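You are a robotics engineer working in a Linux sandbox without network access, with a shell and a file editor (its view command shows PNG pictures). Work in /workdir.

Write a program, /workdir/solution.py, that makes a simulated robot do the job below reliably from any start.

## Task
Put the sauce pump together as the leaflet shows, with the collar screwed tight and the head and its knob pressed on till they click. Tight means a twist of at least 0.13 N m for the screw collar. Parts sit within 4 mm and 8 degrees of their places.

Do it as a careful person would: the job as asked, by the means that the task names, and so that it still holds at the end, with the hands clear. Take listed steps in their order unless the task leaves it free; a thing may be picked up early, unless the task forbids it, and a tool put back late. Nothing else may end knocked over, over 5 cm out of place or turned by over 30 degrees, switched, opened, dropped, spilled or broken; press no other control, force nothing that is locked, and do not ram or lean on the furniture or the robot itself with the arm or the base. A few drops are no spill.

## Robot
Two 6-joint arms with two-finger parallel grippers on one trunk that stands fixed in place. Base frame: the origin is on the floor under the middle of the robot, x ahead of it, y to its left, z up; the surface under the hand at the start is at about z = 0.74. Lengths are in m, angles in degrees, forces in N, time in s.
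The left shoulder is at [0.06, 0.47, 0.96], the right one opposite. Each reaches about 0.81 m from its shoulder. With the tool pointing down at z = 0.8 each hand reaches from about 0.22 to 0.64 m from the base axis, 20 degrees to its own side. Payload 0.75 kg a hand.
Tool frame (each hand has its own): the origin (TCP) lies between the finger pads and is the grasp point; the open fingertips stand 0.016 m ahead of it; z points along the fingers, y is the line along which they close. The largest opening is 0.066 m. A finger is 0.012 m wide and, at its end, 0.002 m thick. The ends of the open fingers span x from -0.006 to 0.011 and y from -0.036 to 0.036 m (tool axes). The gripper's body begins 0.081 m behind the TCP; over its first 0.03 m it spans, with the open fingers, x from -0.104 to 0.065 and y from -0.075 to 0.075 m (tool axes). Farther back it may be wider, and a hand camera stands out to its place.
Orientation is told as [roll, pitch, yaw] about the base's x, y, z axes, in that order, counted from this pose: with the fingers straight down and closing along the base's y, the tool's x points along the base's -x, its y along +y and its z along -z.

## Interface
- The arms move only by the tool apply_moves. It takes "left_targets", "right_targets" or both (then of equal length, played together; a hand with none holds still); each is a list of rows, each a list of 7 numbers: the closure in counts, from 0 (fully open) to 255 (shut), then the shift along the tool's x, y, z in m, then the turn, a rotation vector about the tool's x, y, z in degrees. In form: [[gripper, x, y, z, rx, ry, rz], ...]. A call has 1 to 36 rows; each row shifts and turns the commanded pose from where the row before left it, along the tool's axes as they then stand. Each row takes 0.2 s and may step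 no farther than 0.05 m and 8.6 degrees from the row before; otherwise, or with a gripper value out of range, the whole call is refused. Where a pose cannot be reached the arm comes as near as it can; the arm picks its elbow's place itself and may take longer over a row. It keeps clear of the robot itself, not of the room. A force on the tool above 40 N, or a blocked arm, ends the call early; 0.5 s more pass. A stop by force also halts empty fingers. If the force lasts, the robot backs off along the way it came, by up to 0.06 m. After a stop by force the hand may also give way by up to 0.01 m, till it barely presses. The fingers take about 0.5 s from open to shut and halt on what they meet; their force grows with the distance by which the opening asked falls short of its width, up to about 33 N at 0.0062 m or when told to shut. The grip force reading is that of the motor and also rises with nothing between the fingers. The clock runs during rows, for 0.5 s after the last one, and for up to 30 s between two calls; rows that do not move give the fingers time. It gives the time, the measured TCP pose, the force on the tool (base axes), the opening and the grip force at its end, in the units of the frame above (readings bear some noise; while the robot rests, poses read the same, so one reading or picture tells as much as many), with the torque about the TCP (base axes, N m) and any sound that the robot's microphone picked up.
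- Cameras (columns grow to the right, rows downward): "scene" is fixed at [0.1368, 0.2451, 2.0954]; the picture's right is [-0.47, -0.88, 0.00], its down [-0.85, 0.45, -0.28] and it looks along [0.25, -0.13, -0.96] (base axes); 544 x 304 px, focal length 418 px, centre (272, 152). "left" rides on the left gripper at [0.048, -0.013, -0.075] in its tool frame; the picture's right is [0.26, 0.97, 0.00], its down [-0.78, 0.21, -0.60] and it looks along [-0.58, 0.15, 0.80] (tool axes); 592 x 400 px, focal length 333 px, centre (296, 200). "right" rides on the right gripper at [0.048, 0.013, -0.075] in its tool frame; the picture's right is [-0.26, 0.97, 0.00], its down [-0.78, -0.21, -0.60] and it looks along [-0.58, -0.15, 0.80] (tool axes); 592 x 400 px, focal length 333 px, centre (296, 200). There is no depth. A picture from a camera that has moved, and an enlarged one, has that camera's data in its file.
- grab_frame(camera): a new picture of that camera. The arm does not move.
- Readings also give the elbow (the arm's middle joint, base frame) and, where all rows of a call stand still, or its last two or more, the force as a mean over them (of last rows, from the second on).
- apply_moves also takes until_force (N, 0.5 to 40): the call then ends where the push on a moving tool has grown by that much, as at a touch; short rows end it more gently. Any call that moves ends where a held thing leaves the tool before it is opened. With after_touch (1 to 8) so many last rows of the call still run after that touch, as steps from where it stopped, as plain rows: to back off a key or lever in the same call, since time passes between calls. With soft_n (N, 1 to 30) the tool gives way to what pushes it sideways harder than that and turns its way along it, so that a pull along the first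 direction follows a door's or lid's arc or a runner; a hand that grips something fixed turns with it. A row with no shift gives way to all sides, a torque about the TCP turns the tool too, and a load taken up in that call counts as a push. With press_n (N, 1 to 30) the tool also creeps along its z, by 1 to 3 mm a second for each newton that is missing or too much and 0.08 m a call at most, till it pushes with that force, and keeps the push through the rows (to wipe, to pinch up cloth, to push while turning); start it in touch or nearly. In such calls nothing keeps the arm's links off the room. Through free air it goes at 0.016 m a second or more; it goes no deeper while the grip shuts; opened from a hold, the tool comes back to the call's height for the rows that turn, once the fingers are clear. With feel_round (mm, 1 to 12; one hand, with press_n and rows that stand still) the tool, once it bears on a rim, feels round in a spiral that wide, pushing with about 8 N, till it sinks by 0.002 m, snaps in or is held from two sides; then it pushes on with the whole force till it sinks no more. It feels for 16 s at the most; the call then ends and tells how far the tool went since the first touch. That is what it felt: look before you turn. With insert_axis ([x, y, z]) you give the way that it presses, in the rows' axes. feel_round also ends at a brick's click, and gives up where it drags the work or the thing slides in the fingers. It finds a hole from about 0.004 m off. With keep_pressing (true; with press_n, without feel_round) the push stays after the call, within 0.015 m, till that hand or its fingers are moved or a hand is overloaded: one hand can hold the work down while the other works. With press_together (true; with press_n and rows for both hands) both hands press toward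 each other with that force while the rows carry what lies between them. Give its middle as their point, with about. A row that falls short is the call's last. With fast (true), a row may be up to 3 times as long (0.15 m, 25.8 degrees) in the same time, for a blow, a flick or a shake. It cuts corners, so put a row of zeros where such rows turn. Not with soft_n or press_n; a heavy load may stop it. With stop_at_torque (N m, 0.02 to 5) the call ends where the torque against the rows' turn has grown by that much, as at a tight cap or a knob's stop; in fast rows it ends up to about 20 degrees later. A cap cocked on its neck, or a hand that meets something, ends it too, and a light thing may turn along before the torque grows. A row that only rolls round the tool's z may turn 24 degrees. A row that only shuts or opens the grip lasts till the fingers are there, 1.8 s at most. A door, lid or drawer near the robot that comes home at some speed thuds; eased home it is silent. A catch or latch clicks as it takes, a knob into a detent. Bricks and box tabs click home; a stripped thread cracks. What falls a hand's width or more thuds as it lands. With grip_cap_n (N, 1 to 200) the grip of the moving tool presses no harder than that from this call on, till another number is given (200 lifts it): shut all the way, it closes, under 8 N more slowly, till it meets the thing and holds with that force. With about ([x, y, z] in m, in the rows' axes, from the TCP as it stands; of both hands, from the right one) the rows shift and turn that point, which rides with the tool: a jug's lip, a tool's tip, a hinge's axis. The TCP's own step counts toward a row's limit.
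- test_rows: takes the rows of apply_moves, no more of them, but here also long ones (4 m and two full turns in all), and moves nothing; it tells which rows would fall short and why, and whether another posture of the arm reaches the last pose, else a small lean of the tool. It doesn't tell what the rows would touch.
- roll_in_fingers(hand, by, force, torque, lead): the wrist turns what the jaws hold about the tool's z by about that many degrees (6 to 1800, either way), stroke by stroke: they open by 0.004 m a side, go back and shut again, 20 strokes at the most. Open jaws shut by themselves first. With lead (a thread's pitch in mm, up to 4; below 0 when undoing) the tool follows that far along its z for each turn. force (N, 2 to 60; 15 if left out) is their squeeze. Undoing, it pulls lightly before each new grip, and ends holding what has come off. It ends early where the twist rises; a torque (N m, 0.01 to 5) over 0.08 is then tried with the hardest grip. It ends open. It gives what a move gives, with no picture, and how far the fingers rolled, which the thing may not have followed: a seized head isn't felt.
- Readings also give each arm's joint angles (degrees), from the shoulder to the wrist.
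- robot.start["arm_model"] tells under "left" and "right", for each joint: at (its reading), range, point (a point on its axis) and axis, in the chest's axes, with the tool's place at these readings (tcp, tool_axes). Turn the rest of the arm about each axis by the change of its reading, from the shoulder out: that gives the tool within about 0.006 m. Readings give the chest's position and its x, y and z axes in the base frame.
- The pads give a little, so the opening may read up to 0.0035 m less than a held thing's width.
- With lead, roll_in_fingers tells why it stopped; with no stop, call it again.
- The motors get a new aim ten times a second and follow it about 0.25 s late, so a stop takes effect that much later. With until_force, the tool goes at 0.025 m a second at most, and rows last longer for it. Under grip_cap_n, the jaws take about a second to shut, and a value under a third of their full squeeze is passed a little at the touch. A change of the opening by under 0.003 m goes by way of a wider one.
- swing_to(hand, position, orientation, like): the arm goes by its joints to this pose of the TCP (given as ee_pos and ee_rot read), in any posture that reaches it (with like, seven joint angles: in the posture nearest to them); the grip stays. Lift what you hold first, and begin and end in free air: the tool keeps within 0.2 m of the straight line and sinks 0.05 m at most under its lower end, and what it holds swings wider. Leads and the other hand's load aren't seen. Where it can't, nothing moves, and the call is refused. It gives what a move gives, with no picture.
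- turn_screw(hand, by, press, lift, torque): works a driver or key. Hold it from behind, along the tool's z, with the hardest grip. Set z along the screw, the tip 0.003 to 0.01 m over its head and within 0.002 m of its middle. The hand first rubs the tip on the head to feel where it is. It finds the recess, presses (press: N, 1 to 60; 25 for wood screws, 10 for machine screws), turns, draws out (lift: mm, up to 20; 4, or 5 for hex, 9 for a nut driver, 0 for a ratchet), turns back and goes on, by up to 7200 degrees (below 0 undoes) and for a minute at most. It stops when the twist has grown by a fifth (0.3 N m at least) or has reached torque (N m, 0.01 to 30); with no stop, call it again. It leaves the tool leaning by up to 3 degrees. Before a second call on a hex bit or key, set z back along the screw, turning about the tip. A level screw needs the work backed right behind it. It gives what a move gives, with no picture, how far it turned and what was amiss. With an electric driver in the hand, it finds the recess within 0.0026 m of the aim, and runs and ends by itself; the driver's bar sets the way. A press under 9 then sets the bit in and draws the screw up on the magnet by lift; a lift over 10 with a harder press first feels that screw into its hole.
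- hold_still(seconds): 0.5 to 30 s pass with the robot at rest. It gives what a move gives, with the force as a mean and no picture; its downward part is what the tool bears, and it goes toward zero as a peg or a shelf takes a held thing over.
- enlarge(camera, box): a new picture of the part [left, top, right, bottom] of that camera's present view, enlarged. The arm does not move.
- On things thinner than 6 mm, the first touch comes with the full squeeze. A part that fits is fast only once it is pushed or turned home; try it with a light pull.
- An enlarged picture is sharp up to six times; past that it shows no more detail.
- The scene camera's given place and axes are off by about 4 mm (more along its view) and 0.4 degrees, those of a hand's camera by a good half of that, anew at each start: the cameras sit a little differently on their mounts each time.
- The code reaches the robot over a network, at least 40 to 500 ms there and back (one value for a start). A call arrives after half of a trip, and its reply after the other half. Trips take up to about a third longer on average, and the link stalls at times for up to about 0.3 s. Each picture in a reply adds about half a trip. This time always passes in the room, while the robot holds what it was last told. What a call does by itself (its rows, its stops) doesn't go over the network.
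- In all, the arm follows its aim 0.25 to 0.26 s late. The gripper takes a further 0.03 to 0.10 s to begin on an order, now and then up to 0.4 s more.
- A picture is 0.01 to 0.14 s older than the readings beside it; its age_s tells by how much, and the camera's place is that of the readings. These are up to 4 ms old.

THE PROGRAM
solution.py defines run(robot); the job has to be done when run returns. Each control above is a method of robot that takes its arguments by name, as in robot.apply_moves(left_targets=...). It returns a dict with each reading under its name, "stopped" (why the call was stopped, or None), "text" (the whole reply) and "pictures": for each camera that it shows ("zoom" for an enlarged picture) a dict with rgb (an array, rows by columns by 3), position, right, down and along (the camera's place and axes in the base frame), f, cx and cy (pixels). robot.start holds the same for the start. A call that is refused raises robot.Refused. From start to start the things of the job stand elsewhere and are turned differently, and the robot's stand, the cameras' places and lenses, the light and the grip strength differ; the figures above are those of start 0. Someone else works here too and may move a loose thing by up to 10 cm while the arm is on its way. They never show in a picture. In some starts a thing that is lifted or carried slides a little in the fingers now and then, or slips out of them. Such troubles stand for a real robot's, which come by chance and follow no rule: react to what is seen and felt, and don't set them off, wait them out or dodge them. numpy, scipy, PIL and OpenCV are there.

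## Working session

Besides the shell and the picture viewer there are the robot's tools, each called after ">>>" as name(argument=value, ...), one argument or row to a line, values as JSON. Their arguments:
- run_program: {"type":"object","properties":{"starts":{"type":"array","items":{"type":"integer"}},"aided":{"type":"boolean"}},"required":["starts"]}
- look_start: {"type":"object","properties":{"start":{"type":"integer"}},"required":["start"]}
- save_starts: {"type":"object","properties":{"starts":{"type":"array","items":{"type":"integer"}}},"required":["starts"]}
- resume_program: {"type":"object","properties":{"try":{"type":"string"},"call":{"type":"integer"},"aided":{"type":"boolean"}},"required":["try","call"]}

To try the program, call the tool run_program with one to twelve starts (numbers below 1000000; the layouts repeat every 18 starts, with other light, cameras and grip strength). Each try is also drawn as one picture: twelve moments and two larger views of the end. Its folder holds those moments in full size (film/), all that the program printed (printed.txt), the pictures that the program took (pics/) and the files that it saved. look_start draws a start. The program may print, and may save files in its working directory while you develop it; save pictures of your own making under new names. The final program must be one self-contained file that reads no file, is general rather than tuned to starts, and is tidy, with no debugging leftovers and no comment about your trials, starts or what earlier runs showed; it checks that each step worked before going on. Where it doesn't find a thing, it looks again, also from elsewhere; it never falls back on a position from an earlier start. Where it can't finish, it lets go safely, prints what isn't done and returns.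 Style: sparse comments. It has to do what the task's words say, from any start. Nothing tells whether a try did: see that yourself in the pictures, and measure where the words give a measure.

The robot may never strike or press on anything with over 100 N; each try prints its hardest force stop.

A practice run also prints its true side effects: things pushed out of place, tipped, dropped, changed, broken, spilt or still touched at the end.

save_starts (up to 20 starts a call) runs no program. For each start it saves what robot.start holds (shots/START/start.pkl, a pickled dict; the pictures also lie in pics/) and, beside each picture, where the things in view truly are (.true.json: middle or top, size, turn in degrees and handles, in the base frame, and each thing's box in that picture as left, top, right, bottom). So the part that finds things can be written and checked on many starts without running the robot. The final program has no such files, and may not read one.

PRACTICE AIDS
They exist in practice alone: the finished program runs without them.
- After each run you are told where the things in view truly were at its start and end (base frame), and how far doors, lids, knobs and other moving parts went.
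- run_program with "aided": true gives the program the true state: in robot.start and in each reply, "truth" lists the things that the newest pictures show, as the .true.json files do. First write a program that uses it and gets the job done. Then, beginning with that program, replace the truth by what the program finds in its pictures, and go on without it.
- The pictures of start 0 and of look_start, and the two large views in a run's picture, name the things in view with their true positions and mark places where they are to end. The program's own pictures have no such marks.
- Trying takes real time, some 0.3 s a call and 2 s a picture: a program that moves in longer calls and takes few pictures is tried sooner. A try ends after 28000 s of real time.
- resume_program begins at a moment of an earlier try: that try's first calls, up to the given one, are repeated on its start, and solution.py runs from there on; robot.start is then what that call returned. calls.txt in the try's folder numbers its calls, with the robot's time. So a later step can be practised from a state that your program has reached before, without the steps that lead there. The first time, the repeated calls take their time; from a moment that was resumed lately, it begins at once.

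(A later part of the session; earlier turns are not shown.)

```bash
cd /workdir && cat src/g_job.py | head -520
```

```text
# ---------------------------------------------------------------- the job

PARK = np.array([0.0, -42, 135, 0, 75, 0])
ORDER = ("barrel", "ball", "spring", "plunger", "collar", "head", "knob")
INSIDE = ("ball", "spring")
CLICKING = ("head", "knob")
# Height over the crock's foot at which a part comes to rest.
HOME = {"barrel": 0.016, "ball": 0.022, "spring": 0.028, "plunger": 0.088, "collar": 0.1, "head": 0.171, "knob": 0.198}
TIGHT = 0.091
LINE_UP = 0.0055


class Job:
    def __init__(self, robot):
        self.robot = robot
        self.arms = [Arm(robot, "left"), Arm(robot, "right")]
        self.table = self.planner = self.things = self.offered = None
        self.watcher = self.arms[0]

    # ---- getting about

    def other(self, arm):
        return self.arms[arm is self.arms[0]]

    def room(self, arm):
        other = self.other(arm)
        return Room(self.table, [*self.things.values()] + ([other.carried()] if other.held else []), [other.hand()])

    def travel(self, arm, q):
        """Goes to the joints q by the lowest path that keeps clear."""
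        if not allowed(q):
            raise Trouble("the %s arm does not reach" % arm.name)
        room, best = self.room(arm), NO_WAY
        for rise in (0, 7, 14, 22, 32):
            path = arm.sweep(q, rise)
            hands = [Hand(arm.side, *arm.pose(k), arm.gap) for k in path]
            clear, P = np.array([room.clearance(hand, arm.held) for hand in hands]), np.array([hand.p for hand in hands])
            need = np.minimum(clear[0] + 0.3 * norm(P - P[0]), clear[-1] + 0.3 * norm(P - P[-1])).clip(max=0.035)
            best = min(best, ((need - clear).max(), path), key=first)
            if best[0] < 0.005:
                break
        self.lack = best[0]
        stop = arm.follow([*best[1][1:], q])
        self.other(arm).read(arm.reply)
        arm.must(stop)

    def park(self, arm):
        if arm.aim is None or self.table is None:
            arm.swing(PARK)
        elif abs(arm.q - PARK).max() > 4:
            self.travel(arm, PARK)

    def outlooks(self, arm, scene, points, hiding, fars, tilts, turns):
        """Postures whose picture takes in the scene and shows the points, the best first: cost, joints, line of sight."""
        room, found, target = self.room(arm), [], (scene.min(0) + scene.max(0)) / 2
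        for far, tilt, turn in product(fars, tilts, turns):
            q = arm.viewpoint(target, far, tilt, turn, 0.45)
            if q is not None and room.clearance(Hand(arm.side, *arm.pose(q), OPENING)) > 0.035:
                eye = arm.camera(q)[0]
                shown = unhidden(points, eye, hiding) & ~self.other(arm).hand().hides(points, eye, 0.002)
                cost = 0.2 * posture_cost(q) + 6 - 3 * shown.mean() - 3 * arm.covers(q, scene).mean()
                found.append((cost + 6 * abs(far - fars[0]) + abs(tilt - tilts[0]) / 40 + abs(turn - turns[0]) / 200,
                              q, target - eye))
        if not found:
            raise Trouble("the %s arm finds no place to look from" % arm.name)
        return sorted(found, key=first)

    # ---- looking round

    def overview(self):
        """The fixed camera's picture, with the work area pieced together from enlargements."""
        for arm in self.arms:
            self.park(arm)
        whole = self.robot.grab_frame(camera="scene")["pictures"]["scene"]
        gain = colour_gain(whole["rgb"])
        if self.table is None:
            board = None if gain is None else find_board(View(whole, gain))
            if board is None:
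                raise Trouble("the board is not in sight")
            self.table = Table(board)
            self.things, self.planner = self.table.things, Planner(self.table, self.arms)
        size = np.array(whole["rgb"].shape[1::-1])
        tile = size // 4
        area = np.array(list(product(np.linspace(-0.27, 0.17, 12), np.linspace(-0.42, 0.4, 20), (0.74, 0.8))))
        u = np.clip(View(whole, 1).project(area + np.append(self.table.board[:2], 0)), 0, size - 1)
        low = u.min(0).astype(int)
        rgb = cv2.resize(whole["rgb"], None, fx=4, fy=4)
        for x, y in np.minimum(low + np.unique((u - low) // tile, axis=0).astype(int) * tile, size - tile).tolist():
            area = [x, y, x + int(tile[0]), y + int(tile[1])]
            zoom = self.robot.enlarge(camera="scene", box=area)["pictures"]["zoom"]["rgb"]
            rgb[4 * y:4 * area[3], 4 * x:4 * area[2]] = cv2.resize(zoom, (4 * tile).tolist())
        view = View(dict(whole, rgb=rgb, **{k: 4 * whole[k] for k in ("f", "cx", "cy")}), 1 if gain is None else gain)
        true_up(view, self.table.board)
        return view

    def survey(self):
        """Finds the crock and all loose parts from above."""
        view, table = self.overview(), self.table
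        table.find_bare(view)
        lost = []
        for name in ("crock", "knob", "ball", "collar", "barrel", "plunger", "head", "spring"):
            if name in table.stack[1:] or any(arm.held and arm.held.name == name for arm in self.arms):
                continue
            if name in self.things and table.confirm([view], [self.things[name]])[0] > 0.5:
                table.blank(view, self.things[name])
            else:
                lost.append(name)
        for name in lost:
            for seated in table.stack[1:]:
                if seated in self.things:
                    table.blank(view, self.things[seated])
            merit, thing = table.search(view, name, table.spots())
            if merit > 0.4:
                table.note(thing)
                table.blank(view, thing)
        if "crock" not in self.things:
            raise Trouble("the crock is not in sight")

    def hunt(self, name):
        """Looks for a part with the hands' cameras, all over the table."""
        for arm in self.arms:
            self.park(self.other(arm))
            for x, y in ((-0.2, 0.3), (0.06, 0.3), (0.08, 0.08), (-0.18, 0.08)):
                spot = np.append(self.table.board[:2] + [x, y * arm.side], BOARD_Z)[None]
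                self.travel(arm, self.outlooks(arm, spot, spot, [], (0.4, 0.33), (0, -10, 10, 20), (0, -25, 25))[0][1])
                merit, thing = self.table.search(arm.look(), name, spot + grid(0.16, 0.08, np.eye(3)[:2]))
                if merit > 0.5:
                    return self.table.note(thing)
        raise Trouble("the %s is nowhere to be seen" % name)

    def calibrate(self, arm):
        """Shows the arm's camera the board and the crock from several sides."""
        board, crock, views = np.append(self.table.board[:2], BOARD_Z), self.things["crock"], []
        self.park(self.other(arm))
        arm.grip = 0
        for target, far, tilt, turn in ((board + [-0.12, 0.3 * arm.side, 0], 0.33, 0, -10),
                                        (board + [0.12, 0.28 * arm.side, 0], 0.35, 15, 10),
                                        (crock.middle, 0.32, 25, -45), (crock.middle, 0.27, 30, -10),
                                        (crock.middle, 0.32, 25, 40), (crock.middle, 0.45, 20, 5)):
            postures = [arm.viewpoint(target, far, tilt + more, turn) for more in range(0, 33, 8)]
            postures = [q for q in postures if q is not None and arm.pose(q)[0][2] > 0.92]
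            if postures:
                self.travel(arm, postures[0])
                views.append(arm.look())
                if len(views) == 2:
                    arm.fingers(0.02, 3)
                    narrow = arm.look()
                    arm.grip = 0
        misses = calibrate(arm, views, self.table.board, crock), find_fingers(arm, [views[1], narrow])
        arm.read(arm.reply)
        self.misses = misses
        if max(misses) > 1.5:
            raise Trouble("the %s arm could not be calibrated" % arm.name)
        return views

    def sight(self, arm, name, earlier=()):
        """Updates a loose part's pose from a new picture. Returns the pictures that show it there."""
        table, thing = self.table, self.things[name]
        view = arm.look(thing.middle, 0.06 + 2 * thing.shape.size)
        if earlier:
            view.doubt = np.zeros(6)
        merit, found = table.confirm([view], [thing] + table.leanings(table.best_shift(view, thing, 0.012, 0.002)[1]))
        if merit < 0.4:
            view, earlier = arm.look(), ()
            merit, found = table.search(view, name, thing.middle + grid(0.08, 0.08, np.eye(3)[:2]))
            if merit < 0.4:
                table.mistaken.append((name, self.things.pop(name).middle))
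                raise Trouble("the %s is not where it was" % name)
        elif earlier and norm(found.middle - thing.middle) < 0.008:
            merit, found = table.confirm([*earlier, view], [thing] + table.leanings(found))
        else:
            earlier = ()
        self.things[name], self.merit = found, merit
        return [*earlier, view]

    # ---- picking up

    def pick(self, name):
        """Takes the part up. Returns the arm and the pose to set it down in, or None if it can go to its seat."""
        if name not in self.things:
            self.hunt(name)
        looker, views = None, ()
        for _ in range(7):
            arm, held, R, goal = self.planner.plan(self.things[name])
            self.park(self.other(arm))
            before, room = self.things[name], self.planner.room(name)
            if looker is not arm:
                looker, arm.grip = arm, 0
                points = before.at(before.shape.cloud[::5])
                self.travel(arm, self.outlooks(arm, points, points, self.table.others(name), (0.26, 0.32),
                                               (8, 0, 16, 26, 36), (-12, 12, -36, 36))[0][1])
                views = self.sight(arm, name)
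                continue
            arm.grip = closure(open_gap(name))
            self.travel(arm, arm.solve(room.tool_for(before, held, R)[0] - 0.05 * R[:, 2] + 0.01 * UP, R))
            views = self.sight(arm, name, views[-1:])
            thing = self.things[name]
            if norm(thing.middle - before.middle) < 0.006 and thing.turn_from(before) < 6:
                self.planner.failed.append((name, arm, R))
                self.grasp(arm, thing, room.tool_for(thing, held, R)[0], R)
                self.planner.failed.pop()
                return arm, goal
        raise Trouble("the %s does not stay put" % name)

    def grasp(self, arm, thing, p, R):
        arm.line(p + 0.012 * UP, R)
        arm.stroke(p, R)
        arm.settle(p, tol=0.001)
        arm.fingers(0, 4, grip_cap_n=200)
        if not -0.006 < arm.gap - GRIPS[thing.name][2] < 0.003:
            raise Trouble("the fingers closed to %.0f mm on the %s" % (1000 * arm.gap, thing.name))
        arm.carry(self.things.pop(thing.name))
        point, axis = arm.held.at(GRIPS[thing.name][0] * UP), arm.held.axis
        arm.held = arm.held.moved([0, -point[1], 0], rot(np.cross(axis, unit(axis * [1, 0, 1]))), point)
        self.lift(arm)

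    def lift(self, arm):
        """Raises the hand till what it holds is free."""
        rise = 0.05
        if arm.held and norm((arm.carried().p - self.things["crock"].p)[:2]) < 0.04:
            top = max(thing.top[2] for name, thing in self.things.items() if name in self.table.stack)
            rise = max(top + HOVER - arm.carried().p[2], 0.005)
        arm.line(arm.p + rise * UP, step=0.008)

    # ---- setting down

    def watch(self, scene):
        middle = (scene.min(0) + scene.max(0)) / 2
        view = self.watcher.look(middle, 2.1 * norm(scene - middle).max())
        view.hands.append(self.other(self.watcher).hand())
        return view

    def watch_posts(self, thing, points):
        """What to take in of the pump and a part over or on it, and the watching hand's postures for that."""
        scene = np.r_[thing.at(thing.shape.corners[::7]), self.things["crock"].top + around(0.04, -0.026, np.arange(6))]
        self.watcher.grip = 0
        return scene, self.outlooks(self.watcher, scene, points, [], (0.25, 0.3, 0.36, 0.42), (28, 20, 12, 36),
                                    (0, -15, 15, -30, 30, -45, 45))

    def find_crock(self, views, others=()):
        crock = self.things["crock"]
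        (crock,), (share,) = fit(views, [(crock, crock.top, [2, 2, 0.3, 0.1, 0.1, 0])],
                                 [self.things[n] for n in self.table.stack[1:] if n in self.things] + [*others],
                                 (0.004, 0.002, 0.001))
        self.crock_share = share
        if share < 0.3:
            raise Trouble("the crock is not where it was")
        self.table.note(crock)

    def find_in_hand(self, arm, views):
        """Finds the held part, which may have slid or turned between the fingers."""
        name = arm.held.name
        thing, pivot = arm.carried(), arm.carried().at(GRIPS[name][0] * UP)
        shifts, guesses = grid(0.014, 0.002, arm.R.T[::2]), []
        for turn in range(-30, 31, 5) if name != "ball" else (0,):
            turned = thing.moved(0, rot(arm.R[:, 1] * np.radians(turn)), pivot)
            score = sum(scan(view, turned, shifts) for view in views) - 3 * norm(shifts) - abs(turn) / 500
            guesses.append((score.max(), turned.moved(shifts[score.argmax()])))
        guesses = [guess for _, guess in sorted(guesses, key=first, reverse=True)[:4]]
        kept, slid = (self.table.confirm(views, poses, [3, 3, 3, 3, 3, 3 * (name == "head")]) for poses in ([thing], guesses))
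        merit, found = slid if slid[0] > 1.06 * kept[0] else kept
        self.merit = kept[0], slid[0]
        if merit < 0.25:
            raise Trouble("the %s does not show in the fingers" % name)
        arm.carry(found)

    def measure(self, arm, views):
        """Fits the held part and what it goes on to the watcher's pictures and one from the hand that holds it."""
        views = views + [arm.look()]
        self.find_in_hand(arm, views)
        held, crock, target = arm.carried(), self.things["crock"], self.things[SEATS[arm.held.name][0]]
        loose = [(held, held.middle, [2, 2, 2, 2, 2, 2 * (held.name == "head")]), (crock, crock.top, [0.5, 0.5, 0.2, 0.1, 0.1, 0])]
        if target is not crock:
            lean = 0.3 if target.name == "barrel" else 1
            loose.append((target, target.top, [1, 1, 0.7, lean, lean, 2 * (target.name == "head")]))
        rest = [self.things[n] for n in self.table.stack[1:] if n in self.things and n != target.name]
        (held, *fixed), self.shares = fit(views, loose, rest)
        arm.carry(held)
        self.things.update({thing.name: thing for thing in fixed})

    def install(self, arm):
        """Lines the held part up over its seat, watched by the other hand, lowers it and lets go."""
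        name, self.watcher = arm.held.name, self.other(arm)
        mouth, R = self.things[SEATS[name][0]].top, self.planner.seating(arm, arm.held, self.planner.room(name))[2]
        self.travel(arm, arm.solve(mouth + (HOVER + 0.02) * UP - R @ arm.held.p, R))
        self.offered = name
        arm.line(mouth + HOVER * UP - R @ arm.held.p, R)
        arm.rest()
        load = arm.carried()
        points = np.r_[load.at(load.shape.cloud[load.shape.cloud[:, 2] < 0.015][::2]), mouth + around(0.012, 0, np.arange(40))]
        scene, posts = self.watch_posts(load, points)
        self.pair = min(product(posts[:50], repeat=2),
                        key=lambda k: 0.8 * k[0][0] + k[1][0] - min(angle(k[0][2], k[1][2]), 50) / 25)
        views = []
        for _, q, _ in self.pair:
            self.travel(self.watcher, q)
            views.append(self.watch(scene))
        self.find_crock(views, [load])
        self.measure(arm, views)
        for _ in range(3):
            R = self.line_up(arm, R)
            if name == "ball" or self.enter(arm):
                self.lower(arm, R)
                return self.let_go(arm)
            arm.line(arm.p + 0.014 * UP)
        raise Trouble("the %s does not go in" % name)

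    def line_up(self, arm, R):
        """Brings the part upright to just over the mouth. Returns the tool's axes that hold it so."""
        name = arm.held.name
        tol = {"ball": 0.002, "collar": 0.0012}.get(name, 0.0005)
        for k in range(6):
            mouth, load = self.things[SEATS[name][0]].top, arm.carried()
            aim = mouth - arm.drift(mouth, LINE_UP)
            if name != "ball":
                R = frame(R @ arm.held.axis).T @ R
            miss = load.p - aim
            level = abs(miss[2]) < 0.003 and (name == "ball" or angle(load.axis, UP) < 2)
            if k == 0:
                arm.line(aim + 0.008 * UP - R @ arm.held.p, R)
            if k == 0 or not level or norm(miss[:2]) > 0.004:
                arm.stroke(aim, R, arm.held.p)
            arm.settle(aim, arm.held.p, tol)
            if k and level and norm(miss[:2]) < tol + 0.001:
                break
            load = arm.carried()
            self.measure(arm, [self.watch(np.r_[load.at(load.shape.corners), mouth + around(0.025, -0.02, np.arange(6))])])
        return R

    def enter(self, arm):
        mouth = self.things[SEATS[arm.held.name][0]].top
        arm.sounds = ""
        arm.dip(arm.carried().p[2] - mouth[2] + 0.007)
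        return arm.carried().p[2] < mouth[2] - 0.003

    def lower(self, arm, R):
        """Takes the part down to its seat, with no more force than it needs."""
        name = arm.held.name
        mouth, seat = self.things[SEATS[name][0]].top, self.planner.seat(name).p
        if name == "ball":
            return
        if name == "collar":
            arm.line(mouth - 0.045 * UP - R @ arm.held.p, R, 0.005)
        elif name != "barrel":
            seat[:2] = mouth[:2]
        if name in CLICKING:
            for force in (0, 2, 4, 7, 10, 14, 18):
                if "snap" not in arm.sounds:
                    seat[2] = np.clip(arm.carried().p[2] - 0.001, seat[2] - 0.004, seat[2])
                    arm.line(seat - R @ arm.held.p, R, 0.005, force=-force * UP)
            if "snap" not in arm.sounds:
                raise Trouble("the %s does not click" % name)
            return
        for force in (0, 2, 4, 7):
            arm.line(seat - 0.001 * UP - R @ arm.held.p, R, 0.005, force=-force * UP)
            left = arm.carried().p[2] - seat[2]
            if left < (0.005 if name in ("spring", "plunger") else 0.0015):
                return
        if left > 0.008:
            raise Trouble("the %s is stuck %.0f mm above its seat" % (name, 1000 * left))

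    def let_go(self, arm):
        thing = arm.carried()
        arm.rest()
        arm.fingers(open_gap(thing.name), 3)
        arm.held, self.things[thing.name] = None, thing
        self.back_off(arm)

    def back_off(self, arm):
        arm.line(arm.p + 0.03 * UP - 0.015 * arm.R[:, 2])
        arm.line(arm.p + 0.02 * UP - 0.05 * arm.R[:, 2], step=0.025)

    def peer(self):
        """A picture straight down the barrel."""
        mouth, best = self.things["barrel"].top, NO_WAY
        rim = mouth + around(0.016, 0, np.arange(6))
        for arm in self.arms:
            room = self.room(arm)
            for turn, tilt, roll in product(range(-45, 46, 15), range(20, 61, 5), range(90, 271, 15)):
                R = tilted(arm.facing(mouth) + turn, tilt) @ spin(2, roll)
                p = mouth + 0.15 * UP - R @ arm.mount_p
                q = arm.solve(p, R)
                cost = posture_cost(q) + (arm is self.watcher)
                if cost < best[0] and arm.covers(q, rim).all() and room.clearance(Hand(arm.side, p, R, OPENING)) > 0.03:
                    best = cost, arm, q
        _, arm, q = best
        if arm is None:
            raise Trouble("no hand can look into the barrel")
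        arm.grip = 0
        self.travel(arm, q)
        return arm.look(mouth, 0.05)

    def inspect(self, name):
        """Looks whether a part that has left the fingers over the pump sits in its place."""
        table, self.offered = self.table, None
        seat = Thing(name, self.things["crock"].p + HOME[name] * UP, spin(2, self.planner.front))
        guesses = [self.things.pop(name)] if name in self.things and norm((self.things[name].p - seat.p)[:2]) < 0.02 else []
        if name in INSIDE:
            view = self.peer()
            (barrel,), _ = fit([view], [(self.things["barrel"], self.things["barrel"].top, [2, 2, 0.3, 0.1, 0.1, 0])])
            thing = seat.moved((barrel.p - seat.p) * [1, 1, 0])
            self.merit = (scan(view, thing, grid(0.002, 0.001, np.eye(3)[:2])).max(), fit([view], [(thing, thing.top, [1, 1, 1, 1, 1, 0])], [barrel])[1][0])
            if name == "spring" or self.merit[0] > 0.3:
                return table.stack.append(name)
            return
        scene, posts = self.watch_posts(seat, seat.at(seat.shape.cloud[::4]))
        self.travel(self.watcher, min(posts, key=lambda k: k[0] + abs(k[1] - self.watcher.q).max() / 100)[1])
        view = self.watch(scene)
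        self.find_crock([view], [seat])
        seat.p = self.things["crock"].p + HOME[name] * UP
        if guesses:
            seat.R = frame(guesses[0].axis).T @ guesses[0].R
        guesses += [seat.moved(k * 0.003 * UP) for k in range(-2, 7)]
        self.merit, thing = table.confirm([view], guesses, [0.7, 0.7, 3, 1, 1, 8 * (name == "head")])
        if self.merit > 0.3:
            self.things[name], self.high = thing, thing.p[2] - seat.p[2]
            if self.high < (0.008 if name == "collar" else 0.003):
                table.stack.append(name)

    def set_down(self, arm, goal):
        name = arm.held.name
        cost, _, R = self.planner.room(name).handle(arm, arm.held, alike(goal))
        if cost == np.inf:
            raise Trouble("the %s can't be set down as it is held" % name)
        self.travel(arm, arm.solve(goal.p + 0.04 * UP - R @ arm.held.p, R))
        self.find_in_hand(arm, [arm.look()])
        if name != "ball":
            R = frame(R @ arm.held.axis).T @ R
        arm.line(goal.p + 0.012 * UP - R @ arm.held.p, R)
        arm.stroke(goal.p + 0.004 * UP, R, arm.held.p)
        arm.dip(arm.carried().p[2] - goal.p[2] + 0.0015)
        self.let_go(arm)
        self.things[name] = Thing(name, np.append(self.things[name].p[:2], goal.p[2]), goal.R)

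    # ---- screwing

    def wrench_path(self, arm, middle, tilt, azimuths):
        return [arm.solve(middle - GRIPS["collar"][1] * R[:, 2], R) for R in (tilted(a, tilt) for a in azimuths)]

    def widest_turn(self):
        """The arm, the lean and the range of headings with which the collar can be turned farthest in one stroke."""
        room, middle, best = self.planner.room("collar"), self.things["collar"].at(GRIPS["collar"][0] * UP), NO_WAY
        for arm, tilt in product(self.arms, range(30, 56, 5)):
            azimuths = arm.facing(middle) + np.arange(60, -61, -3)
            costs = np.array([[posture_cost(q) for q in self.wrench_path(arm, middle + dz * UP, tilt, azimuths)]
                              for dz in (-0.012, 0.015)]).max(0)
            for k in np.nonzero(costs < np.inf)[0]:
                costs[k] += max(1 - room.clearance(Hand(arm.side, middle - 0.01 * UP, tilted(azimuths[k], tilt), OPENING))
                                / 0.008, 0) * 20
            for i, n in product(range(len(costs)), range(8, 30)):
                if i + n < len(costs):
                    best = min(best, (costs[i:i + n + 1].max() / 3 + 90 / n, arm, (tilt, azimuths[i], azimuths[i + n])), key=first)
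        if best[0] == np.inf:
            raise Trouble("no arm can turn the collar")
        return best[1], *best[2]

    def screw(self):
        """Turns the collar down stroke by stroke, with a light grip, till the twist rises at the bottom."""
        arm, tilt, start, end = self.widest_turn()
        self.park(self.other(arm))
        arm.grip, R, point, turned = 0, tilted(start, tilt), GRIPS["collar"][0] * UP, 0
        self.travel(arm, self.wrench_path(arm, self.things["collar"].at(point) + 0.05 * UP - 0.03 * R[:, 2], tilt, [start])[0])
        arm.line(self.things["collar"].at(point) + 0.025 * UP - 0.01 * R[:, 2], R)
        while turned < 1500:
            view, collar = arm.look(), self.things["collar"]
            view.doubt = np.zeros(6)
            merit, found = self.table.confirm([view], [collar], [2, 2, 1.5, 0.5, 0.5, 0])
            if merit < 0.3:
                raise Trouble("the collar is not where it was")
            self.table.note(self.things["crock"].moved((found.p - collar.p) * [1, 1, 0]))
            self.things["collar"] = Thing("collar", found.p)
            middle, high = found.p + point, found.p[2] - self.things["crock"].p[2] - TIGHT
            arm.line(middle - GRIPS["collar"][1] * R[:, 2], R, 0.005)
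            arm.fingers(0, 2, grip_cap_n=6)
            if abs(arm.gap - 0.056) > 0.004:
                raise Trouble("the fingers closed to %.0f mm on the collar" % (1000 * arm.gap))
            path = self.wrench_path(arm, middle - 0.0005 * UP, tilt, np.linspace(start, end, int((start - end) / 2.6) + 1))
            stop = arm.follow(path, force=-(4 if high < 0.011 else 6) * UP, stop_at_torque=0.17)
            reached = start + wrap(heading(arm.R[:, 2]) - start)
            turned += start - reached
            self.stroked(arm, merit, high, turned, stop)
            arm.rest()
            arm.fingers(OPENING, 2)
            if stop and "torque" in stop and high < 0.003:
                arm.fingers(OPENING, 1, grip_cap_n=200)
                return self.back_off(arm)
            above = middle + 0.015 * UP
            path = arm.straight(arm.p + 0.015 * UP, arm.R, 0.008)
            path += self.wrench_path(arm, above, tilt, np.linspace(reached, start, int(abs(start - reached) / 7) + 2))
            arm.must(arm.follow(path + path[-1:]))
        raise Trouble("the collar does not tighten")

    def stroked(self, *args):
        pass

    # ---- the spout

    def read_label(self, view):
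        """The heading of the crock's front, which is the middle of its lettering."""
        turn, z = np.meshgrid(np.arange(100, 260, 0.5), np.arange(0.01, 0.062, 0.001))
        crock = self.things["crock"]
        X = crock.p + around(0.06, z, np.radians(turn))
        r, g, _ = np.moveaxis(view.at(view.rgb, view.project(X)), 2, 0)
        facing = (unit(view.p - X) * around(1, 0, np.radians(turn))).sum(2) > 0.15
        ink = turn[(r - g > 0.12 * (r + g)) & facing & view.sees(X.reshape(-1, 3)).reshape(turn.shape)]
        ends = np.percentile(ink, [1, 99]) if len(ink) > 100 else (0, 0)
        self.ends = ends
        return np.mean(ends) if 50 < ends[1] - ends[0] < 80 else None

    def face_crock(self):
        """Looks at the pump from the front. Returns the arm that looked."""
        crock, arm = self.things["crock"], self.arms[0]
        self.park(self.other(arm))
        arm.grip = 0
        label = crock.p + around(0.061, 0.035, np.radians(np.arange(145, 216, 5)))
        scene = np.r_[label, crock.top + around(0.07, 0.1, np.arange(6))]
        spots = self.outlooks(arm, scene, label, [], (0.3, 0.36), (22, 12, 32), (45, 35, 55, 25))
        self.travel(arm, min(spots, key=lambda k: k[0] + abs(heading(k[2])) / 20)[1])
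```

```bash
cd /workdir && sed -n 520,640p src/g_job.py; cat src/b_vision.py; cat src/dbg.py src/zdebug.py
```

```text
        self.travel(arm, min(spots, key=lambda k: k[0] + abs(heading(k[2])) / 20)[1])
        view = arm.look(crock.top, 0.26)
        self.find_crock([view])
        front = self.read_label(view)
        if front is not None:
            self.planner.front = front
        return view

    def spout_error(self):
        view, head = self.face_crock(), self.things["head"]
        turned = [head.moved(0, spin(2, yaw), head.p) for yaw in range(-60, 61, 6)]
        merit, head = self.table.confirm([view], turned, [0.5, 0.5, 1, 0.5, 0.5, 6])
        if merit < 0.3:
            raise Trouble("the head does not show")
        self.things["head"], self.merit = head, merit
        return wrap(self.planner.front - heading(head.R[:, 0]))

    def aim_spout(self):
        """Swings the spout to the front by closing the fingers on it where it should be."""
        for _ in range(5):
            error, head = self.spout_error(), self.things["head"]
            if abs(error) < 2.5:
                return
            way = heading(head.R[:, 0]) + np.clip(error, -24, 24)
            point = head.p + around(0.052, 0.021, np.radians(way))
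            arm, R = min(((arm, tilted(way + 180, tilt)) for arm in self.arms for tilt in range(20, 50, 5)),
                         key=lambda k: sum(posture_cost(k[0].solve(point + dz * UP, k[1])) for dz in (0, 0.06)))
            self.park(self.other(arm))
            p = point - 0.008 * R[:, 2]
            self.travel(arm, arm.solve(p + 0.05 * UP, R))
            arm.line(p + 0.012 * UP, R)
            arm.stroke(p, R)
            arm.settle(p, tol=0.001)
            for gap in (0.05, 0.035, 0.022, 0.01):
                arm.fingers(gap, 1)
            arm.fingers(0.04, 2)
            self.back_off(arm)
        raise Trouble("the spout does not stay at the front")

    # ---- the whole

    def withdraw(self):
        """Gets both hands clear after a step has failed, keeping hold of a part that is still in the fingers."""
        for arm in self.arms:
            if arm.held and abs(arm.gap - GRIPS[arm.held.name][2]) > 0.007:
                arm.held = None
            if arm.aim is not None and self.table and abs(arm.q - PARK).max() > 4:
                if not arm.held and arm.grip:
                    arm.fingers(min(arm.gap + 0.02, OPENING), 3)
                if arm.held or self.room(arm).clearance(arm.hand()) < 0.03 or arm.p[2] < 0.8:
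                    self.lift(arm)

    def persist(self, step, *args, tries=4):
        for k in range(tries):
            try:
                if k:
                    self.withdraw()
                    self.survey()
                return step(*args)
            except Trouble as trouble:
                print("trouble:", trouble)
                if k == tries - 1:
                    raise

    def prepare(self):
        if "crock" not in (self.things or {}):
            self.survey()
        for arm in self.arms:
            if not arm.errors.any():
                self.calibrate(arm)

    def fit_part(self, name):
        for _ in range(6):
            holder = next((arm for arm in self.arms if arm.held), None)
            if self.offered and not holder:
                self.inspect(name)
                if name in self.table.stack:
                    return
                if name not in self.things:
                    self.survey()
            arm, goal = (holder, self.planner.onward(holder)) if holder else self.pick(name)
            if goal:
                self.set_down(arm, goal)
            else:
                self.install(arm)
        raise Trouble("the %s does not stay in its place" % name)

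    def assemble(self):
        self.persist(self.prepare)
        for name in ORDER:
            self.persist(self.fit_part, name)
            if name == "collar":
                self.persist(self.screw)
                self.persist(self.face_crock)
        self.persist(self.aim_spout)
        for arm in self.arms:
            self.park(arm)


def run(robot):
    job = Job(robot)
    try:
        job.assemble()
    except Trouble as trouble:
        print("not done:", trouble)


# ---------------------------------------------------------------- pictures

BOARD_COLOUR = np.array([96.0, 120.0, 108.0])


def colour_gain(rgb):
    """Channel gains that give the board its plain colour, or None if too little of it shows."""
    px = cv2.GaussianBlur(rgb, (0, 0), 1.5)[::2, ::2].reshape(-1, 3).astype(float)
    tint = (2 * px[:, 1] - 1.5 * px[:, 0] - 0.5 * px[:, 2]) / (px.sum(1) + 30)
    top = np.percentile(tint, 97)
    return BOARD_COLOUR / np.median(px[tint > 0.8 * top], 0) if top > 0.08 else None


class View:
    """A picture with its camera's pose, how far that may be off, and the hands that may hide things."""

    def __init__(self, picture, gain):
        self.rgb = cv2.GaussianBlur((picture["rgb"] * gain).astype(np.float32), (0, 0), 0.8)
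        self.p = np.array(picture["position"], float)
        self.R = Rotation.from_matrix(np.array([picture[k] for k in ("right", "down", "along")]).T).as_matrix()
        self.f, self.centre = picture["f"], np.array([picture["cx"], picture["cy"]]) - 0.5
        self.doubt, self.hands, self.colours = np.zeros(6), [], {}

    def project(self, X, pose=None):
        p, R = pose or (self.p, self.R)
        D = (X - p) @ R
        return self.centre + self.f * D[..., :2] / np.maximum(D[..., 2:], 1e-4)

    def rays(self, u):
        """Directions of pixels in the camera's own axes."""
        return unit(np.concatenate([(u - self.centre) / self.f, np.ones(u.shape[:-1] + (1,))], -1))

    def on_plane(self, u, z):
        d = self.rays(u) @ self.R.T
        return self.p + d * ((z - self.p[2]) / d[..., 2:])

    def scale(self, X):
        """Pixels to the metre at X."""
        return self.f / max((X - self.p) @ self.R[:, 2], 0.02)

    def at(self, image, u):
        h, w = image.shape[:2]
        return image[np.clip(u[..., 1] + 0.5, 0, h - 1).astype(int), np.clip(u[..., 0] + 0.5, 0, w - 1).astype(int)]

    def sees(self, X, margin=0.0015):
        u = self.project(X)
        seen = (u > 3).all(1) & (u < np.array(self.rgb.shape[1::-1]) - 4).all(1) & ((X - self.p) @ self.R[:, 2] > 0.03)
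        for hand in self.hands:
            seen &= ~hand.hides(X, self.p, margin)
        return seen

    def likeness(self, colour):
        """For each pixel, how much it looks like that colour, from 0 to 1."""
        if colour not in self.colours:
            r, g, b = cv2.split(self.rgb)
            level = (r + g + b) / 3
            tint, cool = 100 * (g - r) / (level + 10), 100 * (b - g) / (level + 10)
            limits = {"red": lambda: [(-55 - tint) / 30],
                      "blue": lambda: [(cool - 35) / 20],
                      "black": lambda: [(46 + 9 * np.clip(cool + 2, 0, 10) - level) / 20, (30 - cool) / 10,
                                        (tint + 40) / 10],
                      "cream": lambda: [(tint + 9) / 4, (6 - tint) / 4, (-4 - cool) / 4, (level - 80) / 20],
                      "pale": lambda: [(tint + 8) / 5, (11 - tint) / 5, (cool + 8) / 5, (15 - cool) / 5,
                                       (level - 70) / 20]}[colour]()
            self.colours[colour] = np.clip(np.min(limits, 0) + 0.5, 0, 1)
        return self.colours[colour]

    def edges_near(self, X, T, reach, rough=0, pose=None):
        """Looks across each model edge for the picture's edge. Returns its pixel, normal and strength.

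        With rough (a length), the edge is the border of a pattern of that period."""
        u = self.project(X, pose)
        t = unit(self.project(X + T * 1e-4, pose) - u)
        n = np.stack([-t[:, 1], t[:, 0]], 1)
        across = np.arange(-reach - 1.5, reach + 1.6, 0.5)
        along = np.linspace(-0.5, 0.5, 13) * rough * self.scale(X.mean(0)) if rough else np.array([-1.5, 0, 1.5])
        grid = u[:, None, None] + n[:, None, None] * across[:, None, None] + t[:, None, None] * along[:, None]
        grid = grid.reshape(len(u), -1, 2).astype(np.float32)
        strip = cv2.remap(self.rgb, grid[..., 0], grid[..., 1], cv2.INTER_LINEAR, borderMode=cv2.BORDER_REPLICATE)
        strip = strip.reshape(len(u), len(across), len(along), 3)
        level = strip.mean((2, 3))[:, 1:-1]
        profile = np.concatenate([strip.mean(2), 2 * strip.std(2) * (rough > 0)], 2)
        slope = norm(profile[:, 2:] - profile[:, :-2])
        if not rough:
            sideways = norm(strip[:, 1:-1, 2] - strip[:, 1:-1, 0]) / 3
            slope = np.sqrt(np.maximum(slope ** 2 - 2 * sideways ** 2, 0))
        across = across[1:-1]
        strength = slope ** 2 / (slope ** 2 + (2.5 + 0.04 * level) ** 2)
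        peak = (slope[:, 1:-1] >= slope[:, :-2]) & (slope[:, 1:-1] > slope[:, 2:])
        merit = peak * (strength * slope ** 0.25)[:, 1:-1] * np.exp(-(across[1:-1] / reach) ** 2)
        i, j = np.arange(len(u)), merit.argmax(1) + 1
        a, b, c = slope[i, j - 1], slope[i, j], slope[i, j + 1]
        offset = across[j] + np.clip(0.25 * (a - c) / np.minimum(a - 2 * b + c, -1e-6), -0.5, 0.5)
        return u + n * offset[:, None], n, strength[i, j] * peak[i, j - 1]


def board_rim(view):
    """Pixels where the green board meets the wooden table."""
    r, g, b = cv2.split(cv2.GaussianBlur(view.rgb, (0, 0), 0.7))
    tint = (g - r) / (g + r + 10)
    green = (tint > 0.06) & (g > b) & (g > 30)
    wood = (tint < -0.03) & (tint > -0.27) & ((r - b) / (r + b + 10) > 0.12) & (r > 60)
    near = np.ones(r.shape, bool)
    for mask in (green, wood):
        mask = cv2.morphologyEx(mask.astype(np.uint8), cv2.MORPH_OPEN, np.ones((4, 4), np.uint8))
        near &= cv2.dilate(mask, np.ones((11, 11), np.uint8)) > 0
    d, found = g - r, []
    for axis in (0, 1):
        e = np.roll(d, -1, axis)
        y, x = np.nonzero(near & ((d > 0) != (e > 0)))
        w = d[y, x] / (d[y, x] - e[y, x])
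        found.append(np.stack([x + w * axis, y + w * (1 - axis)], 1))
    found = np.concatenate(found)
    found = found[view.sees(view.on_plane(found, BOARD_Z), 0.004)]
    return found[::len(found) // 150 + 1]


def rim_error(eye, rays, board):
    """Angles by which rays miss the outline of the board, which lies at (x, y, yaw)."""
    turn = spin(2, board[2])
    eye, rays, errors = (eye - [board[0], board[1], 0]) @ turn, rays @ turn, []
    for axis in (0, 1):
        for sign in (-1, 1):
            out = sign * eye[axis] - BOARD_HALF[axis]
            drop = eye[2] - (TABLE_Z if out > 0 else BOARD_Z)
            errors.append((sign * rays[:, axis] * drop - rays[:, 2] * out) / np.hypot(drop, out))
    return np.max(errors, 0)


def find_board(view):
    r, g, b = cv2.split(view.rgb)
    green = ((g - r > 0.07 * (g + r)) & (g > 1.05 * b) & (g > 55)).astype(np.uint8)
    y, x = np.nonzero(cv2.morphologyEx(green, cv2.MORPH_OPEN, np.ones((5, 5), np.uint8)))
    rim = board_rim(view)
    if len(x) < 1000 or len(rim) < 40:
        return None
    spots = view.on_plane(np.stack([x, y], 1).astype(float), BOARD_Z)[:, :2]
    board = np.append(np.percentile(spots, [2, 98], 0).mean(0), 0)
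    rays = view.rays(rim) @ view.R.T
    for scale in (8, 3, 1):
        result = least_squares(lambda b: view.f * rim_error(view.p, rays, b), board, loss="cauchy", f_scale=scale)
        board = result.x
    return board if np.median(abs(result.fun)) < 1.5 else None


import pickle, time as _time, builtins
_out=open('dbg.txt','w')
def print(*a,**k): builtins.print(*a,file=_out,flush=True)
class Logged:
    def __init__(s,robot): s._r=robot; s.start=robot.start; s.Refused=robot.Refused; s.log=[]; s.truth={}; s.pics=0; s.note(robot.start)
    def note(s,r):
        for t in r.get('truth',[]): s.truth[t['name'].split()[-1]]=t
    def __getattr__(s,n):
        def f(**k):
            try: r=getattr(s._r,n)(**k)
            except s.Refused as e: print('   REFUSED',n,e); raise
            s.log.append((n,k,{a:({c:{x:y for x,y in p.items() if x!='rgb'} for c,p in b.items()} if a=='pictures' else b) for a,b in r.items() if a!='text'}))
            s.note(r); s.pics+=len(r.get('pictures',{}))
            ex={a:b for a,b in r.items() if any(w in a for w in ('heard','reach','stopped ','short'))}
            if ex: print('   [%d]'%len(s.log),str(ex)[:130])
            return r
        return f
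    def save(s): pickle.dump(s.log,open('log.pkl','wb'))
    def T(s,n): t=s.truth[n]; return '%s %s yaw %s tilt %s'%(n,t['centre'],t['yaw'],t['tilt'])
np.set_printoptions(precision=4,suppress=True,linewidth=160,)
def mm(v): return '('+' '.join('%.1f'%x for x in np.ravel(v)*1000)+')'


import traceback
def say(job,*a): print('[%d p%d]'%(len(job.robot.log),job.robot.pics),*a,flush=True)
def tru(job,thing):
    t=job.robot.truth.get(thing.name)
    if t is None: return 'no truth'
    c=thing.middle+thing.R[:,0]*.033*(thing.name=='head')
    return 'err%s tilt %.0f/%.0f'%(mm(c-t['centre']),angle(thing.axis,UP),t['tilt'])+(' yaw %.0f/%.0f'%(heading(thing.R[:,0]),wrap(t['yaw']-90)) if thing.name=='head' else '')
def rel(job,a,b):
    T=job.robot.truth
    if a not in T or b not in T: return '?'
    def c(n):
        t=T[n]; s=np.radians(t['yaw']-90); return np.array(t['centre'])-.033*(n=='head')*np.array([np.cos(s),np.sin(s),0])
    return mm(c(a)-c(b))+' t%.0f'%T[a]['tilt']
Plain=Job
class Job(Plain):
    def survey(s):
        Plain.survey(s); say(s,'survey',' '.join(n[:3]+(mm(t.middle+t.R[:,0]*.033*(n=='head')-s.robot.truth[n]['centre']) if n in s.robot.truth else mm(t.middle)) for n,t in s.things.items()))
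    def calibrate(s,arm):
        v=Plain.calibrate(s,arm); say(s,'cal',arm.name,np.round(s.misses,2),np.round(arm.errors[:6],1)); return v
    def travel(s,arm,q):
        Plain.travel(s,arm,q)
        if s.lack>.005: say(s,'  LACK %.0f'%(s.lack*1000))
    def sight(s,arm,name,earlier=()):
        v=Plain.sight(s,arm,name,earlier); say(s,' sight',name,arm.name,len(v),'%.2f'%s.merit,tru(s,s.things[name])); return v
    def grasp(s,arm,thing,p,R):
        Plain.grasp(s,arm,thing,p,R); say(s,' grasp',thing.name,'tilt %.0f cost %.1f gap %.1f'%(angle(arm.held.axis,-UP),s.planner.cost,arm.gap*1000),np.round(arm.q))
    def find_in_hand(s,arm,views):
        b=arm.held; Plain.find_in_hand(s,arm,views); say(s,'  in hand',np.round(s.merit,2),mm(arm.held.middle-b.middle),'%.1f'%arm.held.turn_from(b))
    def measure(s,arm,views):
        Plain.measure(s,arm,views); n=arm.held.name; on=SEATS[n][0]
        say(s,' measure',np.round(s.shares,2),'tip',mm(arm.carried().p-s.things[on].top),'mid',mm(arm.carried().middle-s.things[on].middle),'t%.1f'%angle(arm.carried().axis,UP),'true',rel(s,n,on))
    def enter(s,arm):
        top=s.things[SEATS[arm.held.name][0]].top; a=arm.carried().p-top; r=Plain.enter(s,arm); say(s,' enter',r,mm(a),mm(arm.carried().p-top),arm.sounds); return r
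    def lower(s,arm,R):
        try: Plain.lower(s,arm,R)
        finally: say(s,' lowered',arm.held.name,mm(arm.carried().p-s.planner.seat(arm.held.name).p),arm.reply[arm.name+'_wrist_force'],arm.sounds,'sep %.0f'%angle(s.pair[0][2],s.pair[1][2]))
    def inspect(s,name):
        s.high=0
        try: Plain.inspect(s,name)
        finally: say(s,'CHECK',name,name in s.table.stack,np.round(s.merit,2),'high %.1f'%(s.high*1000),'true',rel(s,name,'crock'),'crock %.2f'%s.crock_share,tru(s,s.things['crock']))
    def set_down(s,arm,goal):
        Plain.set_down(s,arm,goal); say(s,' set down',goal.name,goal.p)
    def widest_turn(s):
        r=Plain.widest_turn(s); say(s,' turn',r[0].name,np.round(r[1:])); return r
    def stroked(s,arm,merit,high,turned,stop):
        T=s.robot.truth
        say(s,' stroke %.2f high %.1f turned %.0f gap %.1f m %.2f'%(merit,high*1000,turned,arm.gap*1000,arm.reply[arm.name+'_moment'][2]),(stop or '')[30:50],tru(s,s.things['collar']),*([T['collar']['centre'],T['crock']['yaw']] if 'collar' in T else []))
    def face_crock(s):
        v=Plain.face_crock(s); say(s,' front %.1f'%s.planner.front,np.round(s.ends),s.robot.truth.get('crock',{}).get('yaw')); return v
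    def spout_error(s):
        e=Plain.spout_error(s); say(s,' spout %.1f %.2f'%(e,s.merit),tru(s,s.things['head'])); return e
plain_run=run
def run(robot):
    robot=Logged(robot); t0=_time.time(); c0=_time.process_time()
    try: plain_run(robot)
    except Exception: print(traceback.format_exc())
    finally:
        robot.save(); print('END calls',len(robot.log),'pics',robot.pics,'real %.0f cpu %.0f'%(_time.time()-t0,_time.process_time()-c0))
```

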